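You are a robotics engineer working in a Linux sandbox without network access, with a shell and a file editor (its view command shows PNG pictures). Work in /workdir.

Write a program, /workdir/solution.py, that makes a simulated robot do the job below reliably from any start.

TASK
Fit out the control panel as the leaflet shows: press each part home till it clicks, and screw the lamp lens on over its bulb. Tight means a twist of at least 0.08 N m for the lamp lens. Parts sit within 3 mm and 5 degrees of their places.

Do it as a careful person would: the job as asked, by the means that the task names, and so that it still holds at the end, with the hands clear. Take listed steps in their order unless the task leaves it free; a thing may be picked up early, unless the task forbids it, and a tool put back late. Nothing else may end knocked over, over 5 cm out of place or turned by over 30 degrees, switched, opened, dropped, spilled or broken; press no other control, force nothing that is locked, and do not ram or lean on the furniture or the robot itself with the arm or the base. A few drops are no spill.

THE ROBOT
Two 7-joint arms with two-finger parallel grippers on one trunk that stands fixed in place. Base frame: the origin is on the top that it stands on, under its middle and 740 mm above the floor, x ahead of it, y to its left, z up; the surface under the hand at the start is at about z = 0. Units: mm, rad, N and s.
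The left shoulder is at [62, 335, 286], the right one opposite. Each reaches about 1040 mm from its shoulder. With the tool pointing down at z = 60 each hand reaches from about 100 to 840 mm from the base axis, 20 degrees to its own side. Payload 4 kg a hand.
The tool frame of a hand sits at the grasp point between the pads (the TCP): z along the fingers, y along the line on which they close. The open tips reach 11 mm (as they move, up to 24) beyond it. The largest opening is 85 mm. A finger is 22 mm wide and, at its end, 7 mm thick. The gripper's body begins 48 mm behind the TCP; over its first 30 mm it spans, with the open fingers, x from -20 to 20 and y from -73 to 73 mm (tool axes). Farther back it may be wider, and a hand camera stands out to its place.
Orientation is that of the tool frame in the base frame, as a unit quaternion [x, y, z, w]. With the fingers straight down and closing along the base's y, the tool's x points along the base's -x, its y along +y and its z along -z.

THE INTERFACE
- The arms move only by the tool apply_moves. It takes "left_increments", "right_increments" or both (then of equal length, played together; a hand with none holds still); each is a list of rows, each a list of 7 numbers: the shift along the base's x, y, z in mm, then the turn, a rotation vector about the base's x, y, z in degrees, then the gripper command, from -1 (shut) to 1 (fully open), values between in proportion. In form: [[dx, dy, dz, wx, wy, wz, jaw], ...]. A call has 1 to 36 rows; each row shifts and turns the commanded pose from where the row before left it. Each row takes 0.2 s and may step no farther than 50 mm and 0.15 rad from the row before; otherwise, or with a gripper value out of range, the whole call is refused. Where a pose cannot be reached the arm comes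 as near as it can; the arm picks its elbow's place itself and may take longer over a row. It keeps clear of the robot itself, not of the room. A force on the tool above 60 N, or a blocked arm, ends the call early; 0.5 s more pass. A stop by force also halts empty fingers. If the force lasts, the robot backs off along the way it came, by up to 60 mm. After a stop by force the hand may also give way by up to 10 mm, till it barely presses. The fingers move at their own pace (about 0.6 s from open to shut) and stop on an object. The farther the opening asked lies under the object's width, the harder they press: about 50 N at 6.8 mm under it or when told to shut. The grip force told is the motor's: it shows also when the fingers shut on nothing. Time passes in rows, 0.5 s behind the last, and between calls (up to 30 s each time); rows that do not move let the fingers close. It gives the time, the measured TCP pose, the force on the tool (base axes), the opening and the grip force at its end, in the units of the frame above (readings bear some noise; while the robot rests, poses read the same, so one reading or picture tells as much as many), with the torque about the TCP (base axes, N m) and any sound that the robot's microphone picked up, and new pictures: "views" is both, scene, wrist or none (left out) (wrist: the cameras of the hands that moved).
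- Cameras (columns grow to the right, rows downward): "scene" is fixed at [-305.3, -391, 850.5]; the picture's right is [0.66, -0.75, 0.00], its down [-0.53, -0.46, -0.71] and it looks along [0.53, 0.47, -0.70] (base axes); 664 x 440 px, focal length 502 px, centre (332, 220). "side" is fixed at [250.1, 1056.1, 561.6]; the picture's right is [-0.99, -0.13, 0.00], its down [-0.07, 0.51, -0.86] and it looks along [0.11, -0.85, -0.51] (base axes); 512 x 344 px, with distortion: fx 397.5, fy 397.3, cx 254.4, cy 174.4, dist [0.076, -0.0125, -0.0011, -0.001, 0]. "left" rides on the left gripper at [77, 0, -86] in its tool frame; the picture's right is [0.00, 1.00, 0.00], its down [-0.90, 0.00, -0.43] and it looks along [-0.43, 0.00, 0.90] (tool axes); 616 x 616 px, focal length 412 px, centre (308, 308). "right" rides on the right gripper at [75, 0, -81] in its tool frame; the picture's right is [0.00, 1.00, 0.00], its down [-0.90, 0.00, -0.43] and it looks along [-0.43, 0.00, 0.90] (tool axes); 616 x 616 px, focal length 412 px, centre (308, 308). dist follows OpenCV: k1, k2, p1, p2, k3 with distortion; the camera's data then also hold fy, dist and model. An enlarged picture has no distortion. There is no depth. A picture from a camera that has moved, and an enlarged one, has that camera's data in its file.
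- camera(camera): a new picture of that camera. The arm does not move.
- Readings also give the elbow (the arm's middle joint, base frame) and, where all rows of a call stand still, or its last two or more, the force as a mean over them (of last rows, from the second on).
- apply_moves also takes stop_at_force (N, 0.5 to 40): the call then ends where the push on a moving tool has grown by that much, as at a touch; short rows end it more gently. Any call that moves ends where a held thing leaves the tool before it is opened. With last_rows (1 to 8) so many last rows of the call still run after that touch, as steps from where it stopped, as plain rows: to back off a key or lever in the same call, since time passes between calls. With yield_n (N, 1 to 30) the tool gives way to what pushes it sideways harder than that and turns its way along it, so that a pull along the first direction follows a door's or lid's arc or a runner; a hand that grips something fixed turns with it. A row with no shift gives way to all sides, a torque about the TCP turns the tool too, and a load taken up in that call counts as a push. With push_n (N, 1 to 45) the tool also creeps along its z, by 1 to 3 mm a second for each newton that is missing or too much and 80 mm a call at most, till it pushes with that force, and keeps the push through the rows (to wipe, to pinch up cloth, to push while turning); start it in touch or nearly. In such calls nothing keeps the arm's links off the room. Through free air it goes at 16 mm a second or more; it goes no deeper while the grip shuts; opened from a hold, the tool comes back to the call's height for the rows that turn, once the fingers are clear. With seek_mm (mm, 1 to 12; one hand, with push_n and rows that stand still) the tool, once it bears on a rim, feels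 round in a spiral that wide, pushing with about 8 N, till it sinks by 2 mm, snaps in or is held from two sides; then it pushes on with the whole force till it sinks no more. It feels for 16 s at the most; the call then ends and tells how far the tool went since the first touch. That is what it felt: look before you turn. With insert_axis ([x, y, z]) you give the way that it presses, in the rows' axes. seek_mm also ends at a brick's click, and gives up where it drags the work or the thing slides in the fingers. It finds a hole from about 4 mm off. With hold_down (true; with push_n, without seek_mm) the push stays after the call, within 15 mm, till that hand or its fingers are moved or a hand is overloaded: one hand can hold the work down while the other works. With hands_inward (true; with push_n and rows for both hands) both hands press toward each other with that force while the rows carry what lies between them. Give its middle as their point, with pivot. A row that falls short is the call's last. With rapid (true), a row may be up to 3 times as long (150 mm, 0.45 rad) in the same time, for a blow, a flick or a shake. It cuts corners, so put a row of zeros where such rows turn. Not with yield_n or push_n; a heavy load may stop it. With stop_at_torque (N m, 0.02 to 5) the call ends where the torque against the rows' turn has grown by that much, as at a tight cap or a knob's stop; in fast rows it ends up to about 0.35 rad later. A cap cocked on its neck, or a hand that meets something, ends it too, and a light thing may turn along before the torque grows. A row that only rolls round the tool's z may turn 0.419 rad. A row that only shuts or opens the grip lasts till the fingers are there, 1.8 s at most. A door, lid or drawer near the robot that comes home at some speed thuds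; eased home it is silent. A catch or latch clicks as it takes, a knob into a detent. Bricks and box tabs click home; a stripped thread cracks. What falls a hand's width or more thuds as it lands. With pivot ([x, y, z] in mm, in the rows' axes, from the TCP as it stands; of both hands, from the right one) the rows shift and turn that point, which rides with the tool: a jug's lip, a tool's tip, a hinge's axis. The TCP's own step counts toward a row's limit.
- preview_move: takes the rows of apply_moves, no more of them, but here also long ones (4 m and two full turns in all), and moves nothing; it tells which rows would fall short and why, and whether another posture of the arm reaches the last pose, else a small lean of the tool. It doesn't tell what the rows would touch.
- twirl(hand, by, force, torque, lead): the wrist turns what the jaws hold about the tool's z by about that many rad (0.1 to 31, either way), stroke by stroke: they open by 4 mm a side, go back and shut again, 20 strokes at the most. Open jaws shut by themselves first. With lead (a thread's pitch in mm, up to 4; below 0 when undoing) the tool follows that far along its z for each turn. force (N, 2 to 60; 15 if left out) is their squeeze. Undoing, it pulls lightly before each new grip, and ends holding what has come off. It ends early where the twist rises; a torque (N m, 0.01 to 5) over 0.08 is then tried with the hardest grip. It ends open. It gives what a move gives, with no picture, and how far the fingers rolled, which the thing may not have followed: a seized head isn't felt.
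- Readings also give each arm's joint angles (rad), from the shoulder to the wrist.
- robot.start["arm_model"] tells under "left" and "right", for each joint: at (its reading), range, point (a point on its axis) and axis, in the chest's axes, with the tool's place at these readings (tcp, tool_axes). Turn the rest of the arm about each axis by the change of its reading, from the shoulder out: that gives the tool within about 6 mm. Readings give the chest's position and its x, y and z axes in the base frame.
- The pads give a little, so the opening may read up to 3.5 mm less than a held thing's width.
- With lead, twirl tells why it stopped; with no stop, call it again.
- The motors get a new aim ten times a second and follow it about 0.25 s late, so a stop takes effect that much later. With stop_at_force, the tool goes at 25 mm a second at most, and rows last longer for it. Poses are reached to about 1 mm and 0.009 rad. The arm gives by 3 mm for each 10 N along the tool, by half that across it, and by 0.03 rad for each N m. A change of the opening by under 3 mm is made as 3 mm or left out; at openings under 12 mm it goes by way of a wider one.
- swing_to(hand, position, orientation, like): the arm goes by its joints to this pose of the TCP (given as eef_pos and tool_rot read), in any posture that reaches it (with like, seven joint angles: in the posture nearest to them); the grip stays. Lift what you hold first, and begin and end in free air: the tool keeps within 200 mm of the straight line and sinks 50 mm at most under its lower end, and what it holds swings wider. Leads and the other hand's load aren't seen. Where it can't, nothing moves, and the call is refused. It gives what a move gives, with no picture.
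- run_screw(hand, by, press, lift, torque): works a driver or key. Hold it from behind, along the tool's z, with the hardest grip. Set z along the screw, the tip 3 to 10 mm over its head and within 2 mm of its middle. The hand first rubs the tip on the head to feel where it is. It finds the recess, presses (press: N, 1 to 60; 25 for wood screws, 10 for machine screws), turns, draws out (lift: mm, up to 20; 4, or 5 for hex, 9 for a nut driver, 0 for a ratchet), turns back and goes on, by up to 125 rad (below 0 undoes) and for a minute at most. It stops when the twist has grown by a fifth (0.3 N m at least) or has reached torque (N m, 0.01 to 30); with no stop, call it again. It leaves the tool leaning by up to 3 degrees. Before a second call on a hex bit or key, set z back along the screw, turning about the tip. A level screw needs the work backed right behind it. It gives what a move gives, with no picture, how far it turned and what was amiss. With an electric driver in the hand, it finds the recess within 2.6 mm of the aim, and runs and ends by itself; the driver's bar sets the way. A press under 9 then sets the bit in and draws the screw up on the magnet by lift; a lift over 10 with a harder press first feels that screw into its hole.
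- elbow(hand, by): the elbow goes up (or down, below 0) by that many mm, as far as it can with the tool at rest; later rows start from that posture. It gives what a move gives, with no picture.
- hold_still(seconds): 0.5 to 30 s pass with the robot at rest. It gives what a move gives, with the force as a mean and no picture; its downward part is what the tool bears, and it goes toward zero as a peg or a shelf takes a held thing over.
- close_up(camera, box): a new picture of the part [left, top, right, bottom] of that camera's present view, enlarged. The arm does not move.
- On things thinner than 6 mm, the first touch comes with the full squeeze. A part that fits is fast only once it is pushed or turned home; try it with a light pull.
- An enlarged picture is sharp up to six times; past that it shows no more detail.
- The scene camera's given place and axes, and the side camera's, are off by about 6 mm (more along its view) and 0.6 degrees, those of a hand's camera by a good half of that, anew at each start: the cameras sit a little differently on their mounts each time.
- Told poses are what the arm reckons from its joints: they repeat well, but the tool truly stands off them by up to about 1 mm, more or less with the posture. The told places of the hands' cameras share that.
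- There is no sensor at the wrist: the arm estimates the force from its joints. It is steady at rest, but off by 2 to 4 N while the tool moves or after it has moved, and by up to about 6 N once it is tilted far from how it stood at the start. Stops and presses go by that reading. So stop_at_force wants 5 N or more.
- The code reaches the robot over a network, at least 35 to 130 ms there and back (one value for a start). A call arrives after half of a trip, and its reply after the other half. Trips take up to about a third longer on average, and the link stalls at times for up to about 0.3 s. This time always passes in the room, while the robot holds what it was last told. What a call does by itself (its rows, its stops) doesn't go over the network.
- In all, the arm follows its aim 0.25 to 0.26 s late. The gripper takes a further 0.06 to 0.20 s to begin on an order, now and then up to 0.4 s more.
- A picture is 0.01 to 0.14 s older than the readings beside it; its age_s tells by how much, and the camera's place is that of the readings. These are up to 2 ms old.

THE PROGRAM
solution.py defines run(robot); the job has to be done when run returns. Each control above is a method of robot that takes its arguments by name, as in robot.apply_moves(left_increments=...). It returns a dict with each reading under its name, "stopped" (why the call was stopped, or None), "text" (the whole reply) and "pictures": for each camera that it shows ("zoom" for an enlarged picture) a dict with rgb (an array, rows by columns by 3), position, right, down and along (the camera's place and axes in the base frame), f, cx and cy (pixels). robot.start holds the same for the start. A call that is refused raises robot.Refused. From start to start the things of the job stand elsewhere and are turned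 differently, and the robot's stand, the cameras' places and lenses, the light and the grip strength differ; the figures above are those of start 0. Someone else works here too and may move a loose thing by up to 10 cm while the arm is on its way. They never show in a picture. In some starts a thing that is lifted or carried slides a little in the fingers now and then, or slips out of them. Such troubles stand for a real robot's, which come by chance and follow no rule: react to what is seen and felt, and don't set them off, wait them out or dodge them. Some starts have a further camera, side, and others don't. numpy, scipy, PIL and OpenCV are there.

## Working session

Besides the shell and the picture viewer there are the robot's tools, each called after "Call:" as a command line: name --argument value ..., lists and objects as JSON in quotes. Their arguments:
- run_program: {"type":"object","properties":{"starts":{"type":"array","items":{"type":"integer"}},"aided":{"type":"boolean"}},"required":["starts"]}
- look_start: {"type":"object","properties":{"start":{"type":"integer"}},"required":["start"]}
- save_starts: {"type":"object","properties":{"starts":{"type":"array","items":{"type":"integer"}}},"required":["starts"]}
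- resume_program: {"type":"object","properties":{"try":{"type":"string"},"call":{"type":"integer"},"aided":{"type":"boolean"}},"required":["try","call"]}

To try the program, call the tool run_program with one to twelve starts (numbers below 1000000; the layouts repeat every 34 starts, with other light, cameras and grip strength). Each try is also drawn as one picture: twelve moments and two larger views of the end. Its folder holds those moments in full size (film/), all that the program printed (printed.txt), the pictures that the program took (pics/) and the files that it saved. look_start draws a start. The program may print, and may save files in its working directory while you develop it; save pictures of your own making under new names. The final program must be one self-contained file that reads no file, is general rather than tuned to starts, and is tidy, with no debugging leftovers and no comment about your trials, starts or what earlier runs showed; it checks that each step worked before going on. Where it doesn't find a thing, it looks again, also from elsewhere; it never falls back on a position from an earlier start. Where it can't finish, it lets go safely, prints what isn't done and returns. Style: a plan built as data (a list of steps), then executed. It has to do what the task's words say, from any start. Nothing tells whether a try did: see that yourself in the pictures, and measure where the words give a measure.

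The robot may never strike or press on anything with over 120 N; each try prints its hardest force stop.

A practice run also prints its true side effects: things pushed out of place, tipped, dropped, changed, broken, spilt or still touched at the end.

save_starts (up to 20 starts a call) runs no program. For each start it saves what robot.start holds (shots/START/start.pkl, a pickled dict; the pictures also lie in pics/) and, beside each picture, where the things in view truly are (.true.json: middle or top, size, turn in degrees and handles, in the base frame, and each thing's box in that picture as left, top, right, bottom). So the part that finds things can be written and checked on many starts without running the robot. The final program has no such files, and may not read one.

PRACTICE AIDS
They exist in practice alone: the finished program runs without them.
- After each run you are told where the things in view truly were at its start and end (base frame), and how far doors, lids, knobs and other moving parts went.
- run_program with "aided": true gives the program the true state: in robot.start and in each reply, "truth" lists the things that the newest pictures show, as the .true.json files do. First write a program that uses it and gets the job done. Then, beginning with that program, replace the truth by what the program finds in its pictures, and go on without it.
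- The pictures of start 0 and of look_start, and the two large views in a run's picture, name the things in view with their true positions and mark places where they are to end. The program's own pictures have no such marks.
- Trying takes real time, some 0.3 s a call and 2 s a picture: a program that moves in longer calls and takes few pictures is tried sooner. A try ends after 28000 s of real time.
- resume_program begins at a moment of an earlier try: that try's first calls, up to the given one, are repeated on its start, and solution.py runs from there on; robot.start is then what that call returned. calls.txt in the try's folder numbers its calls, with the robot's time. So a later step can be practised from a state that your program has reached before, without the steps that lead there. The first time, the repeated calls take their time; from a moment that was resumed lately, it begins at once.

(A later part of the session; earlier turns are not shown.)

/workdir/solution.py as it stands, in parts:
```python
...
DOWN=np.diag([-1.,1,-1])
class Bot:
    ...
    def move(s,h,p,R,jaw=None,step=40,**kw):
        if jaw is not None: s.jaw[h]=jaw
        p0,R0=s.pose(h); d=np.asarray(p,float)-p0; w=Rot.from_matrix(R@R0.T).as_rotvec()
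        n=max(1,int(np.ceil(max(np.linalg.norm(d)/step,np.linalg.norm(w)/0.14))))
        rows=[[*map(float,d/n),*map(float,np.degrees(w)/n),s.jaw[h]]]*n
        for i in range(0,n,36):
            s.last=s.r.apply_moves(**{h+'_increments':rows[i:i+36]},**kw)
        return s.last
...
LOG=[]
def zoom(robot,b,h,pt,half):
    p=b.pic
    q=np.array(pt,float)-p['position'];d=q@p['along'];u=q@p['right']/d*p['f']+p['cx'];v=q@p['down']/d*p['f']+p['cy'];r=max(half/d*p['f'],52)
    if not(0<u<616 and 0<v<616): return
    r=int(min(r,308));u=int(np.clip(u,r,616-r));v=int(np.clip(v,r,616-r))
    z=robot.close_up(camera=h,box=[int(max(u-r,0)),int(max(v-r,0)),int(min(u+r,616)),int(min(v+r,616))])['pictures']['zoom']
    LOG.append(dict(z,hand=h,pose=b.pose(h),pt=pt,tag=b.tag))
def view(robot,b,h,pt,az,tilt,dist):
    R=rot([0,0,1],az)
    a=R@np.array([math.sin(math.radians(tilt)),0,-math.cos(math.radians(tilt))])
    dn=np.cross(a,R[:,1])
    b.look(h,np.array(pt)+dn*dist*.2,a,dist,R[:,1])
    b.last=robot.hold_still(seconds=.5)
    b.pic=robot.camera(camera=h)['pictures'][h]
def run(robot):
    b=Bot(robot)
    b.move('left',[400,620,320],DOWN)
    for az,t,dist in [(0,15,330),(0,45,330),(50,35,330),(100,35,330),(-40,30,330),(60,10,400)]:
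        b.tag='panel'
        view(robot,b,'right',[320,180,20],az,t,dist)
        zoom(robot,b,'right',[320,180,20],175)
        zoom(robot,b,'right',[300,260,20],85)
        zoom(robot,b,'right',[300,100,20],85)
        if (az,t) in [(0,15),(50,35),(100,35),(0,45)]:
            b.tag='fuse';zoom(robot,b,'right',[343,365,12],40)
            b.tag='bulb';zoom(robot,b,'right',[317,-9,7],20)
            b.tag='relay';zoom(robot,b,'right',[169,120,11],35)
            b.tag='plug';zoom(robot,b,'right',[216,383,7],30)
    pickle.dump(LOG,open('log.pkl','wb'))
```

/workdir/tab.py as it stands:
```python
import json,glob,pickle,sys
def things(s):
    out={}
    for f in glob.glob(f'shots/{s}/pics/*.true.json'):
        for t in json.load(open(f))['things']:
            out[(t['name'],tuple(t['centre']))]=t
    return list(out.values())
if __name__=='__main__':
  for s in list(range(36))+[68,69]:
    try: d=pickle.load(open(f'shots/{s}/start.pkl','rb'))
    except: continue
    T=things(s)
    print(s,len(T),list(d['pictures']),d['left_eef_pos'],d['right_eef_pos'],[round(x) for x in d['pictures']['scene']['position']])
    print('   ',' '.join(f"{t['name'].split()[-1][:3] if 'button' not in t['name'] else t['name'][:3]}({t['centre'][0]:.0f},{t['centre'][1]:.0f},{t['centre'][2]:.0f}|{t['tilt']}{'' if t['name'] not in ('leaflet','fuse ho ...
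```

View /workdir/pics/a.png

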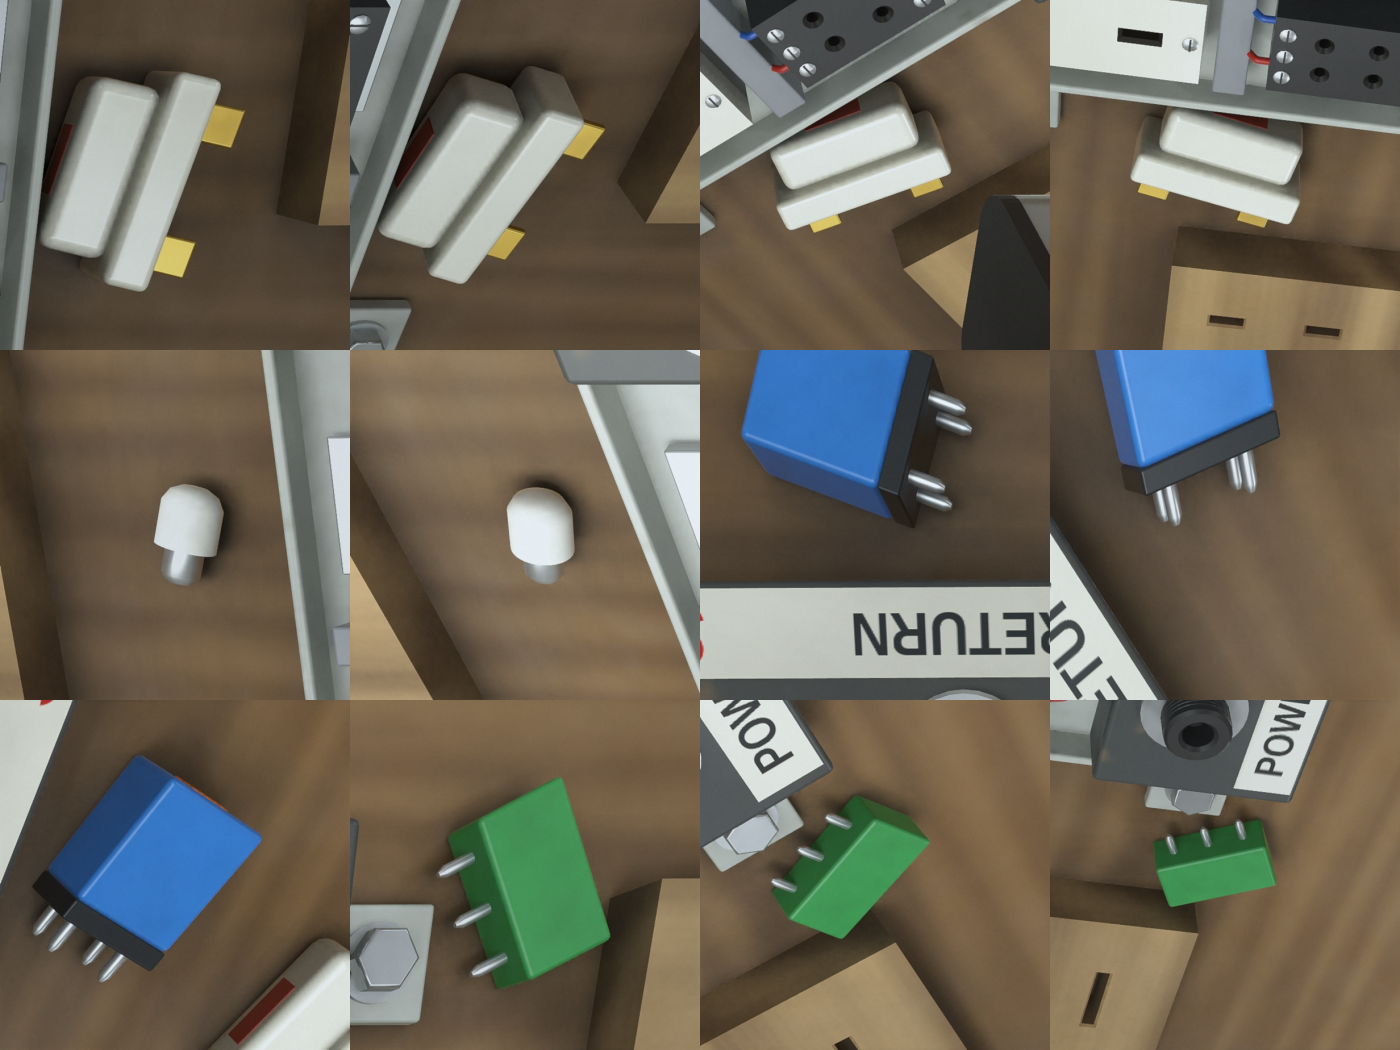

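```bash
cd /workdir; python3 - <<'E'
import pickle,cv2,numpy as np
L=pickle.load(open('runs/006_start0/log.pkl','rb'))
T=[L[i]['rgb'] for i in (8,9,19,20)]
cv2.imwrite('pics/a.png',np.vstack([np.hstack(T[i:i+2]) for i in range(0,len(T),2)])[...,::-1])
E
```

```text
(no output)
```

View /workdir/pics/a.png

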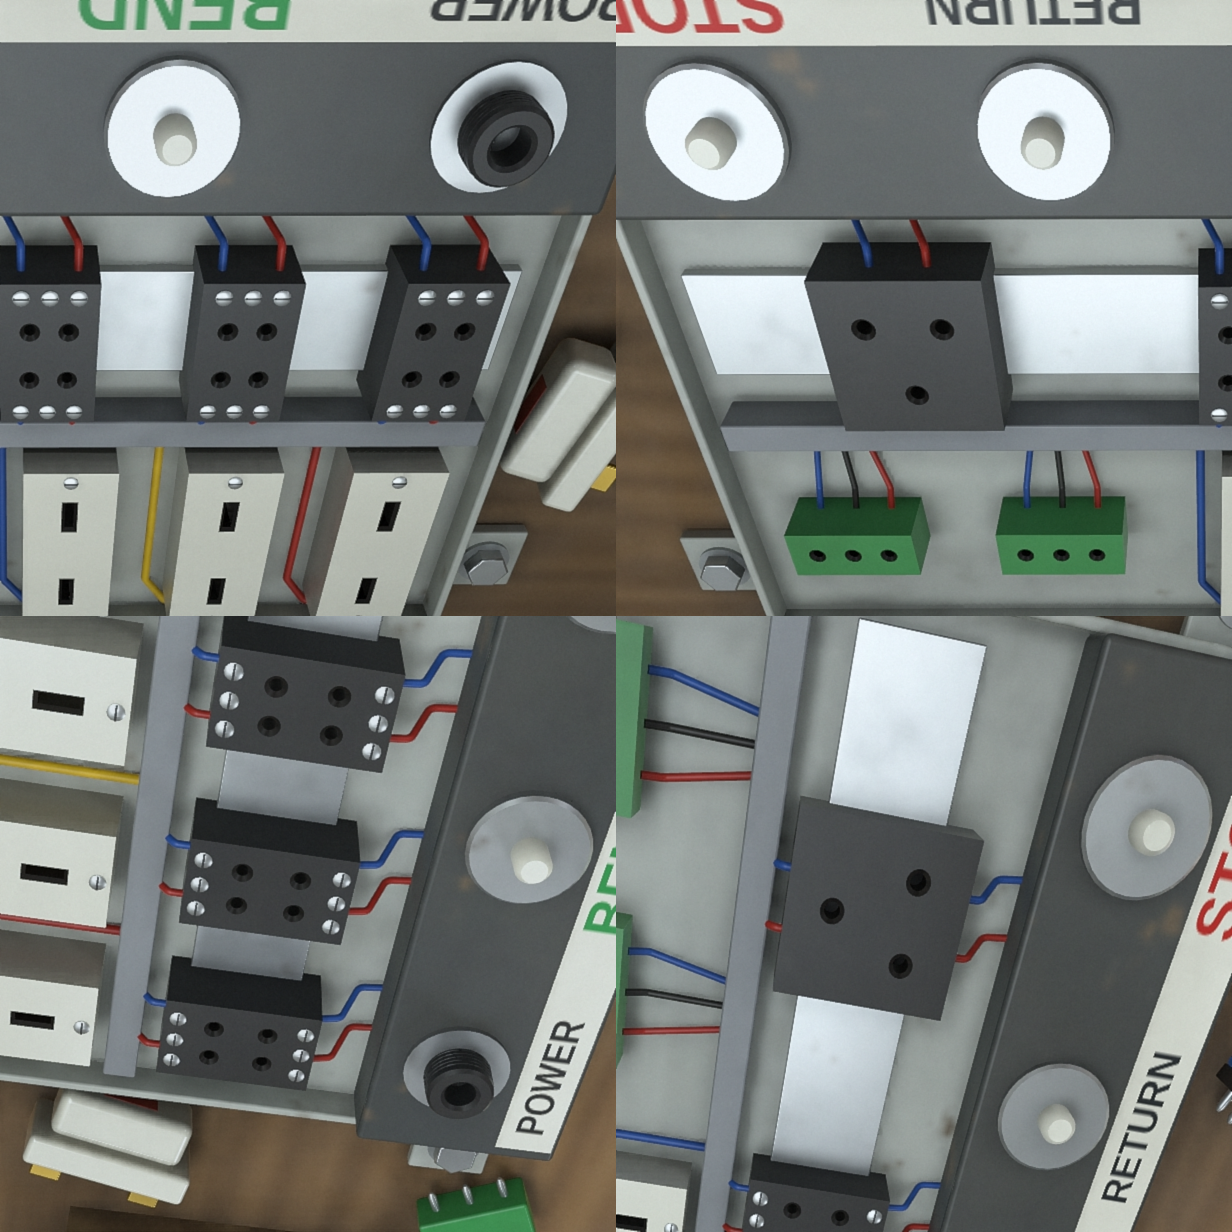

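```bash
cd /workdir
python3 - <<'E'
import pickle,numpy as np,cv2
L=pickle.load(open('runs/006_start0/log.pkl','rb'))
def ray(l,u,v): return l['along']+(u-l['cx'])/l['f']*l['right']+(v-l['cy'])/l['f']*l['down']
def tri(*obs):
    A=np.zeros((3,3));b=np.zeros(3)
    for i,u,v in obs:
        if i==9:u-=616
        if i==19:v-=616
        if i==20:u-=616;v-=616
        d=ray(L[i],u,v);d/=np.linalg.norm(d);M=np.eye(3)-np.outer(d,d);A+=M;b+=M@L[i]['position']
    return np.linalg.solve(A,b).round(1)
print('relay1 holes',tri((8,465,331),(19,262,1063)),tri((8,426,331),(19,268,1036)),tri((8,449,378),(19,208,1057)),tri((8,411,378),(19,214,1029)))
print('relay2',tri((8,267,332),(19,293,912)),tri((8,220,379),(19,242,872)))
print('relay3',tri((8,68,332),(19,331,735)),tri((8,29,379),(19,275,686)))
print('relay1 corners',tri((8,509,283),(19,309,1088)),tri((8,398,283),(19,322,1018)))
print('fuse slots',tri((8,389,516),(19,32,1020)),tri((8,229,516),(19,44,874)),tri((8,69,516),(19,58,702)))
print('fuse corner',tri((8,446,473),(19,97,1066)))
print('lamp',tri((8,510,145),(19,460,1095)),'stem',tri((8,176,149),(19,532,867)),'disc',tri((8,174,130),(19,530,852)))
print('timer',tri((9,863,329),(20,918,882)),tri((9,941,329),(20,900,965)),tri((9,917,394),(20,832,910)))
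print('timer c',tri((9,805,281),(20,984,840)),tri((9,997,281),(20,940,1020)),tri((9,1004,430),(20,775,991)))
print('stems',tri((9,709,149),(20,1154,835)),tri((9,1043,151),(20,1058,1127)))
print('rail',tri((9,683,276),(20,986,647)),tri((9,716,373),(20,860,620)))
print('duct',tri((8,479,445),(19,104,1073)))
print('bar',tri((8,598,213),(19,358,1140)))
def bp(i,u,v,z):
    d=ray(L[i],u,v);return (L[i]['position']+d*(z-L[i]['position'][2])/d[2]).round(1)
for z in (18,22):print(bp(9,853-616,555,z),bp(9,817-616,555,z),bp(9,1061-616,554,z),bp(9,997-616,535,z),bp(9,1126-616,574,z))
E
```

```text
relay1 holes [305.2 304.3  24.7] [305.1 293.5  25. ] [320.8 304.4  24.6] [320.5 293.4  25. ]
relay2 [305.5 250.   25.2] [320.7 239.3  25.6]
relay3 [305.3 195.8  26.2] [320.9 185.4  25.8]
relay1 corners [290.2 311.4  25. ] [290.9 283.   25.6]
fuse slots [371.6 298.9  25.3] [371.6 248.6  25.9] [371.6 198.5  26.1]
fuse corner [352.  310.7  28. ]
lamp [249.2 296.2  35.9] stem [250.  218.4  36.6] disc [249.1 218.8  28.4]
timer [303.5  86.6  26.6] [303.5 107.7  26.5] [324.6  97.3  26.4]
timer c [289.1  74.3  26.4] [289.5 122.6  23.6] [336.4 120.4  27.3]
stems [249.5  64.9  37.2] [249.8 141.5  36.9]
rail [297.2  34.3   9.3] [329.   34.1   9.4]
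duct [350.1 323.4  16.5]
bar [271.5 329.1  24.3]
[392.5  59.7  18. ] [392.6  47.8  18. ] [391.8 128.8  18. ] [383.5 108.7  18. ] [400.9 149.9  18. ]
[388.9  61.4  22. ] [388.9  49.7  22. ] [388.2 129.5  22. ] [380.  109.7  22. ] [397.1 150.3  22. ]
```

```bash
cd /workdir; mkdir -p src; cat > src/10_geometry.py <<'E'
import itertools
import math

import cv2
import numpy as np
from scipy.spatial.transform import Rotation

X, Y, Z = np.eye(3)


def unit(v):
    v = np.asarray(v, float)
    return v / (np.linalg.norm(v, axis=-1, keepdims=True) + 1e-12)


def turn(axis, degrees):
    return Rotation.from_rotvec(unit(axis) * math.radians(degrees)).as_matrix()


def pose(rotation=None, position=(0, 0, 0)):
    T = np.eye(4)
    if rotation is not None:
        T[:3, :3] = rotation
    T[:3, 3] = position
    return T


def shift(x=0.0, y=0.0, z=0.0):
    return pose(None, (x, y, z))


def inverse(T):
    return pose(T[:3, :3].T, -T[:3, :3].T @ T[:3, 3])


def apply(T, points):
    return np.asarray(points, float) @ T[:3, :3].T + T[:3, 3]


def nudge(step):
    """The pose of a small step: a shift in mm, then a rotation vector in rad."""
    return pose(Rotation.from_rotvec(step[3:6]).as_matrix(), step[:3])


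def step_of(T):
    return np.r_[T[:3, 3], Rotation.from_matrix(T[:3, :3]).as_rotvec()]


def angle_between(a, b):
    return math.degrees(math.acos(np.clip(unit(a) @ unit(b), -1, 1)))


def frame(z, y):
    """Axes with the given z, and y as near to the given one as it can be."""
    z = unit(z)
    x = unit(np.cross(y, z))
    return np.column_stack([x, np.cross(z, x), z])


def sphere_points(count):
    k = np.arange(count) + 0.5
    z = 1 - 2 * k / count
    r, a = np.sqrt(1 - z * z), k * math.pi * (3 - math.sqrt(5))
    return np.column_stack([r * np.cos(a), r * np.sin(a), z])


CORNERS = np.array(list(itertools.product((-1.0, 1.0), repeat=3)))
FACINGS = unit([d for d in itertools.product((-1.0, 0.0, 1.0), repeat=3) if any(d)])


class Solid:
    """A convex piece of one material. A crease is two ends and the two faces' normals."""

    def __init__(self, corners, material, creases=()):
        self.corners = np.asarray(corners, float)
        self.material = material
        self.creases = np.array(creases, float).reshape(-1, 4, 3)
        self.reach = (self.corners @ FACINGS.T).max(0)
        self.low, self.high = self.corners.min(0), self.corners.max(0)

    def entry(self, eye, rays, shrink=0.0):
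        """How far along each ray the solid begins; infinite where the ray misses it."""
        rate = rays @ FACINGS.T
        rate[np.abs(rate) < 1e-9] = 1e-9
        t = (self.reach - shrink - FACINGS @ eye) / rate
        near = np.where(rate < 0, t, -np.inf).max(1)
        far = np.where(rate > 0, t, np.inf).min(1)
        return np.where((near < far) & (near > 0), near, np.inf)


def box(material, x, y, z, size, rounding=0.0):
    """A box with its underside's middle at x, y, z."""
    half = np.array(size, float) / 2
    middle = np.array([x, y, z + half[2]])
    octant = unit([[1, 0, 0], [0, 1, 0], [0, 0, 1], [2, 1, 0], [1, 2, 0], [0, 2, 1], [0, 1, 2],
                   [1, 0, 2], [2, 0, 1], [1, 1, 1]]) if rounding else np.zeros((1, 3))
    corners = (CORNERS[:, None] * (half - rounding + rounding * octant)).reshape(-1, 3)
    creases = []
    for (a, b, c), s, t in itertools.product(((X, Y, Z), (Y, Z, X), (Z, X, Y)), (-1, 1), (-1, 1)):
        edge = middle + (s * a + t * b) * (half - 0.29 * rounding)
        creases.append([edge - c * (half - rounding), edge + c * (half - rounding), s * a, t * b])
    return Solid(middle + corners, material, creases)


def lathe(material, x, y, profile, rims=(), sides=32):
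    """A round solid from (radius, z) pairs; rims are the profile's points that show as creases."""
    a = np.arange(sides) * 2 * math.pi / sides
    out = np.column_stack([np.cos(a), np.sin(a), 0 * a])
    rings = [out * r + [x, y, z] for r, z in profile]
    creases = []
    for k in rims:
        face = -Z if k == 0 else Z
        creases += [[rings[k][i - 1], rings[k][i], unit(out[i - 1] + out[i]), face] for i in range(sides)]
    return Solid(np.vstack(rings), material, creases)


def disc(material, x, y, z, radius, height):
    return lathe(material, x, y, [(radius, z), (radius, z + height)], rims=(0, 1) if height > 0.5 else ())
E
cat > dev_fit.py <<'E'
exec(open('src/10_geometry.py').read())
import pickle
from scipy.optimize import least_squares
np.set_printoptions(precision=2,suppress=True,linewidth=200)
def campose(l):
    return pose(Rotation.from_matrix(np.column_stack([l['right'],l['down'],l['along']])).as_matrix(),l['position'])
def proj(l,C,P):
    q=(P-C[:3,3])@C[:3,:3]
    return q[:,:2]/q[:,2:]*l['f']+[l['cx']-.5,l['cy']-.5]
def allpts(solids):
    return np.vstack([np.vstack([s.corners,s.creases[:,0],s.creases[:,1]]) for s in solids])
def samples(solids,T,l,C,spacing=8,creases=True):
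    eye=apply(inverse(T),C[:3,3]);out=[];off=0
    P=allpts(solids);uv=proj(l,C,apply(T,P))
    for k,s in enumerate(solids):
        n=len(s.corners);m=len(s.creases)
        h=cv2.convexHull(uv[off:off+n].astype('f'),returnPoints=False)[:,0]+off
        I,J=list(h),list(np.roll(h,-1));cr=[0]*len(I)
        if creases:
          for c in range(m):
            d=unit(eye-s.creases[c,0])
            if d@s.creases[c,2]>.15 and d@s.creases[c,3]>.15: I.append(off+n+c);J.append(off+n+m+c);cr.append(1)
        I,J,cr=np.array(I),np.array(J),np.array(cr);ln=np.linalg.norm(uv[J]-uv[I],axis=1);cum=np.r_[0,np.cumsum(ln)]
        sp=min(spacing,cum[-1]/12)
        t=np.arange(sp/2,cum[-1],sp);e=np.searchsorted(cum,t)-1;f=(t-cum[e])/ln[e]
        i,j=I[e],J[e];p=P[i]*(1-f[:,None])+P[j]*f[:,None];tg=unit(uv[j]-uv[i])
        ok=np.ones(len(p),bool);ray=p-eye;dist=np.linalg.norm(ray,axis=1);ray/=dist[:,None]
        for k2,s2 in enumerate(solids):
            if k2!=k: ok&=s2.entry(eye,ray,.05)>dist-.3
        if s.material=='skip': ok[:]=False
        out.append(np.column_stack([i,j,f,tg[:,1],-tg[:,0],cr[e],np.full(len(i),k)])[ok]);off+=n+2*m
    return np.vstack(out)
def pts(P,S): return P[S[:,0].astype(int)]*(1-S[:,2:3])+P[S[:,1].astype(int)]*S[:,2:3]
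def search(img,uv,n,L):
    o=np.arange(-L-2,L+2.01,.5);t=np.column_stack([-n[:,1],n[:,0]]);pr=0
    for a in (-1.5,0,1.5):
        q=(uv+a*t)[:,None]+o[None,:,None]*n[:,None]
        pr=pr+cv2.remap(img,q[...,0].astype('f'),q[...,1].astype('f'),cv2.INTER_LINEAR,borderMode=cv2.BORDER_REPLICATE)/3
    g=np.linalg.norm(pr[:,4:]-pr[:,:-4],axis=2);o=o[2:-2]
    pk=(g[:,1:-1]>=g[:,:-2])&(g[:,1:-1]>g[:,2:])
    sc=pk*np.minimum(g[:,1:-1],40)*np.exp(-.5*(o[1:-1]/(L*.6))**2);k=sc.argmax(1)+1;r=np.arange(len(k))
    a,b,c=g[r,k-1],g[r,k],g[r,k+1];d=o[k]+.25*(a-c)/np.minimum(a-2*b+c,-1e-6)
    ok=(sc.max(1)>4)&(uv.min(1)>L+3)&(uv[:,0]<img.shape[1]-L-3)&(uv[:,1]<img.shape[0]-L-3)
    return d,ok
def draw(l,C,solids,T,scale=1):
    im=cv2.resize(l['rgb'],None,fx=scale,fy=scale).copy();S=samples(solids,T,l,C,4);uv=(proj(l,C,apply(T,pts(allpts(solids),S)))+.5)*scale-.5
    for p,c in zip(uv,S[:,5]): cv2.circle(im,(int(p[0]*8),int(p[1]*8)),8,(255,0,255) if not c else (0,255,255),-1,cv2.LINE_AA,3)
    return im
def fit(L,build,par,sig,cams,ranges,creases=True):
    """par: dict of values; sig: dict of prior sigmas; build(par,l)->(solids,T); cams(par,l)->C"""
    keys=[k for k in par if sig.get(k,5)>0];x0=np.array([par[k] for k in keys],float);sg=np.array([sig.get(k,5) for k in keys]);x=x0.copy()
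    imgs=[cv2.GaussianBlur(l['rgb'].astype('f'),(0,0),.8) for l in L]
    for rng in ranges:
        p=dict(par,**dict(zip(keys,x)));obs=[];cache={}
        for l,img in zip(L,imgs):
            so,T=build(p,l,cache);C=cams(p,l);S=samples(so,T,l,C,creases=creases);W=apply(T,pts(allpts(so),S));uv=proj(l,C,W)
            sc=l['f']/np.linalg.norm(W.mean(0)-C[:3,3]);d,ok=search(img,uv,S[:,3:5],max(2,rng*sc))
            obs.append((S[ok],((uv*S[:,3:5]).sum(1)+d)[ok],sc))
        def res(x):
            p=dict(par,**dict(zip(keys,x)));r=[];cache={};pc={}
            for l,(S,tg,sc) in zip(L,obs):
                so,T=build(p,l,cache)
                if id(so) not in pc: pc[id(so)]=allpts(so)
                r.append(((proj(l,cams(p,l),apply(T,pts(pc[id(so)],S)))*S[:,3:5]).sum(1)-tg)/sc/(rng*.25))
            return np.concatenate(r)
        for it in range(2):
            r0=res(x);Jm=np.column_stack([(res(x+np.eye(len(x))[i]*1e-3)-r0)/1e-3 for i in range(len(x))]);dx=0*x
            for k in range(8):
                w=1/(1+(r0+Jm@dx)**2)**2*.2
                dx=-np.linalg.solve(Jm.T@(Jm*w[:,None])+np.diag(1/sg**2),Jm.T@(w*r0)+(x-x0)/sg**2)
            x=x+dx
            if np.abs(dx).max()<.5: break
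        print(rng,len(r0),'median mm',np.median(np.abs(r0+Jm@dx))*rng*.25,flush=True)
    return dict(par,**dict(zip(keys,x)))
def six(p,n): return nudge(np.array([p[n+str(i)] for i in range(6)])*[1,1,1,.01745,.01745,.01745])
E
cat > dev_panel.py <<'E'
exec(open('dev_fit.py').read())
L=[l for l in pickle.load(open('runs/006_start0/log.pkl','rb')) if l['tag']=='panel' and l['f']>900]
for l in L: l['C']=campose(l)
for i,l in enumerate(L): l['k']=i//2
par=dict(rx=-7,ry=119,rp=54.5,rl=45,rw=28,rz=25.5,hx=7.8,hy=5.4,hr=2.8, fx=67,fy=119,fp=50,fl=70,fw=29,fz=26,sx=16,sl=12.5,sw=4.5,
 tx=-7,ty=-83,tl=48,tw=48,tz=26.4,t1=-9.5,t2=11.5,t3=10.6,tr=3,px=70,py=-51,pp=68.5,pl=17,pw=41,pz=20,ph=12,pr=2.8,
 bx=-70,by=116,bp=77,dz=28.4,dr=16,sz=37,sr=5,lz=36,lr=11,li=5,barx=-78,barl=60,barw=300,barz=25,ux=25,ul=9,uw=288,uz=17,ax=-7,al=32,aw=290,az=9.3)
sig={}
for i in range(6):
    par['e%d'%i]=0;sig['e%d'%i]=4 if i<3 else .4
    par['T%d'%i]=0;sig['T%d'%i]=0 if i<5 else 1
    for k in range(6): par[f'v{k}_{i}']=0;sig[f'v{k}_{i}']=.4 if i<3 else .04
def build(p,l,cache):
    if 's' not in cache:
        g=type('o',(),p);S=[]
        for i in range(3):
            y=g.ry-i*g.rp;S.append(box('d',g.rx,y,9,(g.rl,g.rw,g.rz-9)))
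            S+=[lathe('h',g.rx+a*g.hx,y+b*g.hy,[(g.hr,g.rz+.01)],sides=16) for a in(-1,1) for b in(-1,1)]
            y=g.fy-i*g.fp;S.append(box('w',g.fx,y,5,(g.fl,g.fw,g.fz-5)))
            for a in(-1,1): b=box('h',g.fx+a*g.sx,y,g.fz,(g.sl,g.sw,.01));S.append(Solid(b.corners,'h'))
            S.append(disc('m',g.bx,g.by-(i+1)*g.bp,g.barz,g.dr,g.dz-g.barz));S.append(disc('w',g.bx,g.by-(i+1)*g.bp,g.dz,g.sr,g.sz-g.dz))
        S.append(box('d',g.tx,g.ty,9,(g.tl,g.tw,g.tz-9)))
        S+=[lathe('h',g.tx+a,g.ty+b,[(g.tr,g.tz+.01)],sides=16) for a,b in((g.t1,g.t3),(g.t1,-g.t3),(g.t2,0))]
        for i in range(2):
            y=g.py-i*g.pp;S.append(box('g',g.px,y,5,(g.pl,g.pw,g.pz-5)))
            S+=[lathe('h',g.px,y+b*g.ph,[(g.pr,g.pz+.01)],sides=16) for b in(-1,0,1)]
        S.append(disc('d',g.bx,g.by,g.dz,g.lr,g.lz-g.dz));S.append(lathe('h',g.bx,g.by,[(g.li,g.lz+.01)]))
        S.append(box('d',g.barx,0,4,(g.barl,g.barw,g.barz-4)));S.append(box('d',g.ux,0,4,(g.ul,g.uw,g.uz-4)));S.append(box('d',g.ax,0,4,(g.al,g.aw,g.az-4)))
        cache['s']=S
    return cache['s'],shift(320,180,0)@six(p,'T')
def cams(p,l): return l['C']@six(p,'e')@six(p,f"v{l['k']}_")
p=fit(L,build,par,sig,cams,[3,2,1.2,.8,.5])
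print({k:round(float(v),2) for k,v in p.items()});pickle.dump(p,open('panelfit.pkl','wb'))
T=[draw(L[i],cams(p,L[i]),*build(p,L[i],{})) for i in (0,1,4,5)]
cv2.imwrite('pics/a.png',np.vstack([np.hstack(T[i:i+2]) for i in range(0,len(T),2)])[...,::-1])
E
time python3 dev_panel.py
```

```text
3 10441 median mm 0.22044080989415438
2 11000 median mm 0.08825046931085731
1.2 10740 median mm 0.06372194334008854
0.8 10447 median mm 0.05160415906784506
0.5 10220 median mm 0.04594812291560192
{'rx': -8.66, 'ry': 120.62, 'rp': 54.44, 'rl': 44.79, 'rw': 27.21, 'rz': 26.28, 'hx': 7.78, 'hy': 5.35, 'hr': 2.81, 'fx': 67.21, 'fy': 120.67, 'fp': 50.55, 'fl': 68.32, 'fw': 29.31, 'fz': 26.29, 'sx': 16.54, 'sl': 12.35, 'sw': 4.94, 'tx': -8.66, 'ty': -82.55, 'tl': 48.76, 'tw': 46.67, 'tz': 26.19, 't1': -9.74, 't2': 11.66, 't3': 10.7, 'tr': 3.32, 'px': 67.17, 'py': -47.56, 'pp': 68.08, 'pl': 17.59, 'pw': 40.86, 'pz': 24.33, 'ph': 11.68, 'pr': 2.64, 'bx': -72.87, 'by': 117.71, 'bp': 77.76, 'dz': 30.23, 'dr': 15.61, 'sz': 36.86, 'sr': 4.89, 'lz': 37.88, 'lr': 9.76, 'li': 5.48, 'barx': -79.82, 'barl': 60.39, 'barw': 307.01, 'barz': 24.9, 'ux': 24.51, 'ul': 9.42, 'uw': 293.04, 'uz': 18.17, 'ax': -8.65, 'al': 32.37, 'aw': 292.85, 'az': 8.54, 'e0': 2.05, 'T0': 0.0, 'v0_0': 0.34, 'v1_0': 0.25, 'v2_0': -0.08, 'v3_0': 0.3, 'v4_0': -0.79, 'v5_0': -0.0, 'e1': -1.86, 'T1': 0.0, 'v0_1': 0.36, 'v1_1': 0.52, 'v2_1': 0.34, 'v3_1': -0.44, 'v4_1': -0.79, 'v5_1': -0.02, 'e2': -3.57, 'T2': 0.0, 'v0_2': -0.13, 'v1_2': 0.48, 'v2_2': -0.17, 'v3_2': -0.64, 'v4_2': -0.56, 'v5_2': 0.98, 'e3': -0.35, 'T3': 0.0, 'v0_3': -0.04, 'v1_3': 0.01, 'v2_3': -0.02, 'v3_3': -0.0, 'v4_3': 0.06, 'v5_3': -0.02, 'e4': 0.07, 'T4': 0.0, 'v0_4': 0.01, 'v1_4': 0.01, 'v2_4': -0.0, 'v3_4': -0.01, 'v4_4': -0.02, 'v5_4': 0.0, 'e5': 0.27, 'T5':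 0.03, 'v0_5': -0.01, 'v1_5': 0.01, 'v2_5': 0.02, 'v3_5': -0.0, 'v4_5': -0.01, 'v5_5': -0.01}
real	0m12.348s
user	0m13.234s
sys	0m0.256s
```

View /workdir/pics/a.png

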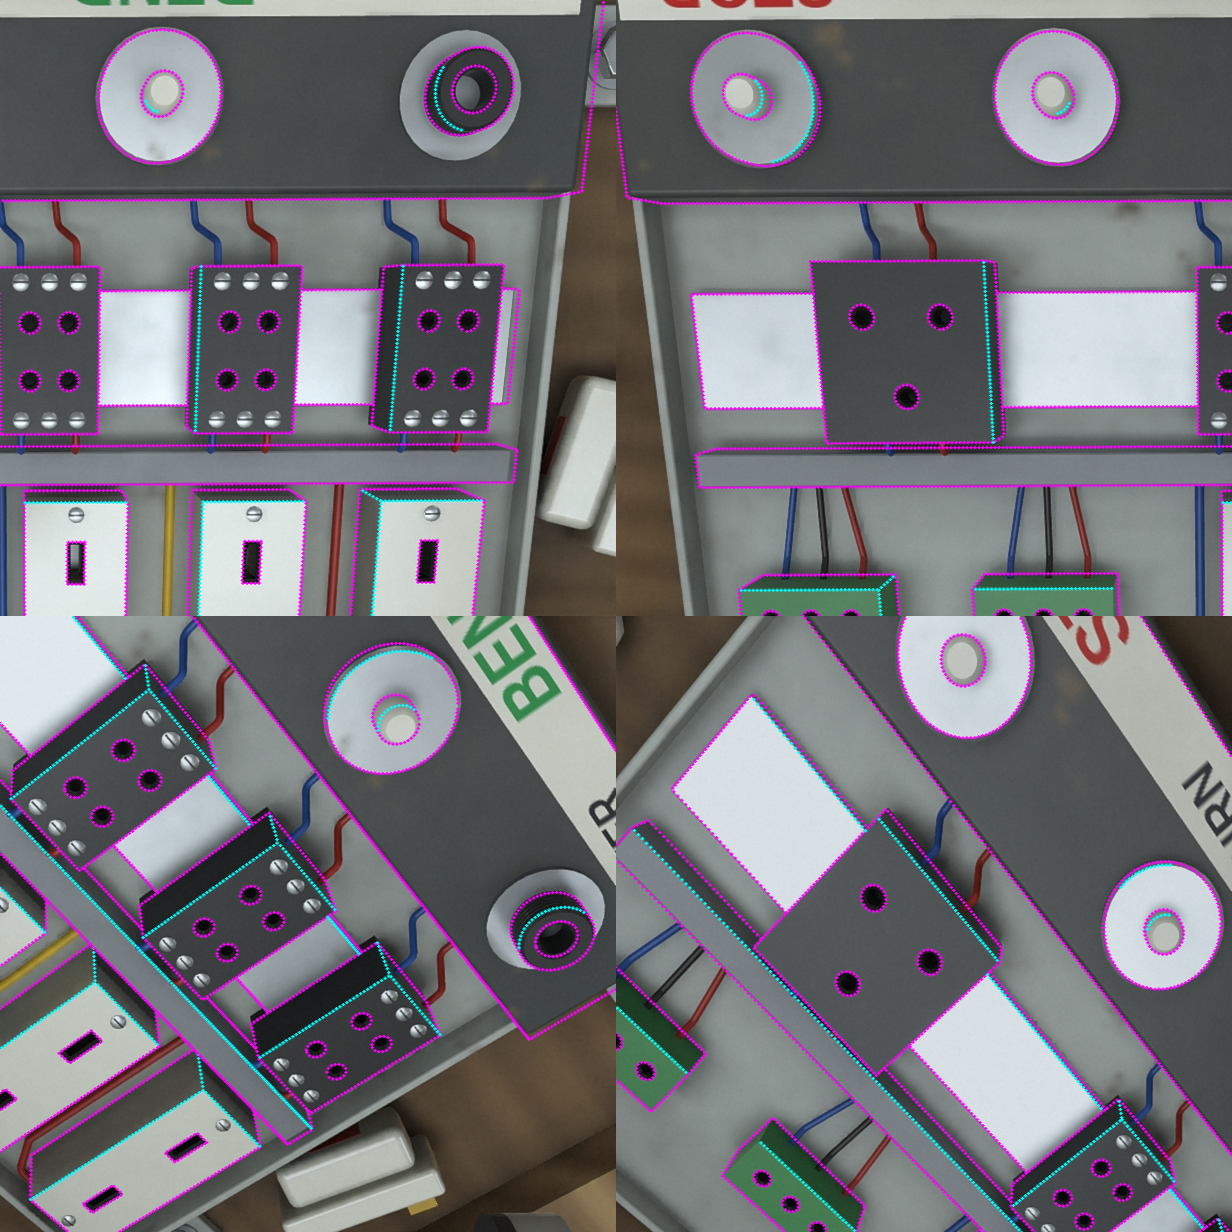

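```bash
cd /workdir; python3 - <<'E'
from tab import things
from collections import Counter
c=Counter((t['name'],tuple(t['size'])) for s in range(34) for t in things(s))
for k,v in sorted(c.items()):print(k,v)
E
python3 - <<'E'
s=open('/workdir/solution.py').read()
s=s[:s.index('def run(robot)')]
s+='''def run(robot):
    b=Bot(robot)
    b.move('left',[400,620,320],DOWN)
    for pt,az,t,dist in [([320,100,20],0,20,200),([320,260,20],0,20,200),([280,180,20],0,25,480),([320,180,20],70,25,220),([380,180,20],70,35,420)]:
        b.tag='panel'
        view(robot,b,'right',pt,az,t,dist)
        zoom(robot,b,'right',pt,110 if dist<300 else 160)
    for tag,pt,half,azs in [('timer',[461,53,29],48,[(0,20),(70,35),(-50,35),(110,30)]),('red',[301,-313,12],30,[(0,20),(60,55),(-50,55)]),('green',[209,-39,8],22,[(30,20),(90,55),(0,45)]),('bulb',[317,-9,7],20,[(30,20),(70,45),(110,30)]),('relay',[163,-100,11],35,[(30,20),(70,45),(110,30),(0,30)])]:
        b.tag=tag
        for az,t in azs:
            view(robot,b,'right',pt,az,t,270)
            zoom(robot,b,'right',pt,half)
    b.move('right',[350,-250,300],DOWN)
    for tag,pt,half,azs in [('lens',[494,404,15],28,[(0,20),(-60,45),(40,45),(-100,30)]),('plug',[453,594,7],30,[(0,20),(60,45),(-50,45),(100,30)]),('fuse',[413,554,12],40,[(0,20),(60,45),(-50,45),(100,30)]),('panel',[320,260,20],110,[(0,20),(-60,30),(-90,20)])]:
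        b.tag=tag
        for k,(az,t) in enumerate(azs):
            view(robot,b,'left',pt,az,t,270 if tag!='panel' else 220+100*k)
            zoom(robot,b,'left',pt,half)
    pickle.dump(LOG,open('log.pkl','wb'))
'''
s=s.replace("    b.last=robot.hold_still(seconds=.5)\n    b.pic=robot.camera(camera=h)['pictures'][h]","    b.last=robot.hold_still(seconds=.5)\n    p,R=b.pose(h);C=R@np.array([[0,1,0],[-.902,0,-.432],[-.432,0,.902]]).T\n    b.pic=dict(position=p+R@[77,0,-86],right=C[:,0],down=C[:,1],along=C[:,2],f=412.5,cx=308,cy=308)")
s=s.replace("pt=pt,tag","q=b.last[h+'_joint angles'],pt=pt,tag")
open('/workdir/solution.py','w').write(s)
E
```

```text
('black button head', (27.0, 27.0, 16.0)) 34
('blue relay', (22.0, 28.0, 44.0)) 102
('brake timer', (44.0, 44.0, 59.0)) 34
('fuse holder', (160.0, 140.0, 18.0)) 8
('green button head', (27.0, 27.0, 16.0)) 33
('lamp lens', (29.0, 29.0, 35.0)) 33
('leaflet', (420.0, 193.0, 265.0)) 34
('link plug', (38.0, 14.0, 28.0)) 68
('pilot bulb', (14.0, 14.0, 24.0)) 33
('porcelain fuse', (24.0, 54.0, 39.0)) 102
('red button head', (40.0, 40.0, 24.0)) 34
('relay holder', (160.0, 124.0, 18.0)) 28
```

Call:
run_program --starts '[0]' --aided true

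```text
start 0: the program ran to its end; ended at 135 s after 109 calls; force stops 0; side effects: none; picture: runs/007_start0/film.png
truly, at the start (base frame, mm): porcelain fuse middle [413.0, 554.0, 12.0], turned 123.0 degrees; porcelain fuse middle [343.0, 365.0, 12.0], turned -103.0 degrees; porcelain fuse middle [103.0, 153.0, 12.0], turned -21.0 degrees; link plug middle [453.0, 594.0, 7.0], turned 174.0 degrees; link plug middle [216.0, 383.0, 7.0], turned -153.0 degrees; blue relay middle [169.0, 120.0, 11.0], turned -109.0 degrees; blue relay middle [163.0, -100.0, 11.0], turned 33.0 degrees; blue relay middle [140.0, 7.0, 11.0], turned -145.0 degrees; brake timer middle [461.0, 53.0, 29.0], turned -4.0 degrees; pilot bulb middle [317.0, -9.0, 7.0], turned -18.0 degrees; lamp lens middle [494.0, 404.0, 15.0], turned -157.0 degrees; green button head middle [209.0, -39.0, 8.0], turned 46.0 degrees; black button head middle [111.0, -223.0, 8.0], turned -9.0 degrees; red button head middle [301.0, -313.0, 12.0], turned -109.0 degrees; fuse holder middle [285.0, 490.0, 9.0], turned -90.0 degrees; leaflet middle [581.0, 143.0, 133.0], turned -90.0 degrees
truly, at the end (base frame, mm): porcelain fuse middle [413.0, 554.0, 12.0], turned 123.0 degrees; porcelain fuse middle [343.0, 365.0, 12.0], turned -103.0 degrees; porcelain fuse middle [103.0, 153.0, 12.0], turned -21.0 degrees; link plug middle [453.0, 594.0, 7.0], turned 174.0 degrees; link plug middle [216.0, 383.0, 7.0], turned -153.0 degrees; blue relay middle [169.0, 120.0, 11.0], turned -109.0 degrees; blue relay middle [163.0, -100.0, 11.0], turned 33.0 degrees; blue relay middle [140.0, 7.0, 11.0], turned -145.0 degrees; brake timer middle [461.0, 53.0, 29.0], turned -4.0 degrees;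 pilot bulb middle [317.0, -9.0, 7.0], turned -18.0 degrees; lamp lens middle [494.0, 404.0, 15.0], turned -157.0 degrees; green button head middle [209.0, -39.0, 8.0], turned 46.0 degrees; black button head middle [111.0, -223.0, 8.0], turned -9.0 degrees; red button head middle [301.0, -313.0, 12.0], turned -109.0 degrees; relay holder middle [330.0, -130.0, 9.0], turned -90.0 degrees; leaflet middle [581.0, 143.0, 133.0], turned -90.0 degrees
```

```bash
cd /workdir; python3 - <<'E'
import pickle,cv2,numpy as np
L=pickle.load(open('runs/007_start0/log.pkl','rb'))
print([(i,l['tag'],round(l['f'])) for i,l in enumerate(L)])
T=[cv2.resize(l['rgb'],(220,220),interpolation=cv2.INTER_AREA) for l in L if l['tag']!='panel']
while len(T)%6: T.append(T[0]*0)
cv2.imwrite('pics/a.png',np.vstack([np.hstack(T[i:i+6]) for i in range(0,len(T),6)])[...,::-1])
E
cat > dev_panel2.py <<'E'
src=open('dev_panel.py').read()
exec(src[:src.index('p=fit(')])
p0=pickle.load(open('panelfit.pkl','rb'))
L2=[l for l in pickle.load(open('runs/007_start0/log.pkl','rb')) if l['tag']=='panel' and l['hand']=='right']
for i,l in enumerate(L2): l['C']=campose(l);l['k']=6+i
L+=L2
for k in range(6,11):
    for i in range(6): p0[f'v{k}_{i}']=0;sig[f'v{k}_{i}']=.4 if i<3 else .04
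for k in range(6):
    for i in range(6): p0[f'v{k}_{i}']=0
for i in range(3): sig['e%d'%i]=10
p=fit(L,build,p0,sig,cams,[4,3,3,2,1.2,.8,.5])
print({k:round(float(v),2) for k,v in p.items() if k[0]!='v'});pickle.dump(p,open('panelfit2.pkl','wb'))
print(np.array([[p[f'v{k}_{i}'] for i in range(6)] for k in range(11)]))
E
python3 dev_panel2.py
```

```text
[(0, 'panel', 567), (1, 'panel', 570), (2, 'panel', 934), (3, 'panel', 626), (4, 'panel', 814), (5, 'timer', 1764), (6, 'timer', 1764), (7, 'timer', 1764), (8, 'timer', 1740), (9, 'red', 2443), (10, 'red', 2443), (11, 'red', 2443), (12, 'green', 2443), (13, 'green', 2443), (14, 'green', 2443), (15, 'bulb', 2443), (16, 'bulb', 2443), (17, 'bulb', 2443), (18, 'lens', 2443), (19, 'lens', 2443), (20, 'lens', 2443), (21, 'lens', 2443), (22, 'plug', 2443), (23, 'plug', 2443), (24, 'plug', 2443), (25, 'plug', 2443), (26, 'fuse', 2117), (27, 'fuse', 2117), (28, 'fuse', 2117), (29, 'fuse', 2117), (30, 'panel', 623), (31, 'panel', 907), (32, 'panel', 1187)]
4 17253 median mm 0.109256580742669
3 17624 median mm 0.07889322584093432
3 17638 median mm 0.0784426386592059
2 17849 median mm 0.07143502997328369
1.2 17740 median mm 0.06493390892264603
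0.8 17600 median mm 0.057995406219890126
0.5 17347 median mm 0.05403423173206896
{'rx': -9.55, 'ry': 124.93, 'rp': 55.96, 'rl': 46.08, 'rw': 27.97, 'rz': 26.73, 'hx': 8.0, 'hy': 5.5, 'hr': 2.88, 'fx': 68.43, 'fy': 124.94, 'fp': 51.96, 'fl': 70.3, 'fw': 30.18, 'fz': 26.83, 'sx': 17.0, 'sl': 12.61, 'sw': 5.02, 'tx': -9.55, 'ty': -83.92, 'tl': 50.12, 'tw': 47.95, 'tz': 26.68, 't1': -10.02, 't2': 11.98, 't3': 11.0, 'tr': 3.39, 'px': 68.35, 'py': -47.95, 'pp': 69.95, 'pl': 18.07, 'pw': 41.98, 'pz': 24.83, 'ph': 12.0, 'pr': 2.68, 'bx': -75.54, 'by': 121.94, 'bp': 79.94, 'dz': 30.81, 'dr': 16.05, 'sz': 37.56, 'sr': 5.03, 'lz': 38.64, 'lr': 10.0, 'li': 5.75, 'barx': -82.73, 'barl': 62.01, 'barw': 313.49, 'barz': 25.54, 'ux': 24.54, 'ul': 9.61, 'uw': 299.35, 'uz': 18.45, 'ax': -9.52, 'al': 33.28, 'aw': 299.22, 'az': 8.48, 'e0': 3.28, 'T0': 0.0, 'e1': 0.26, 'T1': 0.0, 'e2': -13.22, 'T2': 0.0, 'e3': -0.35, 'T3': 0.0, 'e4': 0.05, 'T4': 0.0, 'e5': 0.28, 'T5': 0.03}
[[ 0.12 -0.31 -0.16  0.    0.02 -0.02]
 [ 0.08  0.1   0.23  0.03  0.02 -0.  ]
 [-0.11  0.38  0.11 -0.02 -0.    0.01]
 [-0.15  0.05  0.14 -0.02 -0.03 -0.02]
 [-0.13 -0.16  0.02  0.05  0.01  0.02]
 [ 0.2  -0.24 -0.1  -0.01  0.01 -0.01]
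 [ 0.07  0.03 -0.24 -0.    0.    0.  ]
 [-0.01 -0.05 -0.03  0.    0.01 -0.01]
 [ 0.26 -0.14 -0.    0.01  0.01  0.02]
 [-0.27  0.08 -0.15 -0.03 -0.03 -0.  ]
 [-0.06  0.26  0.17 -0.02 -0.02  0.01]]
```

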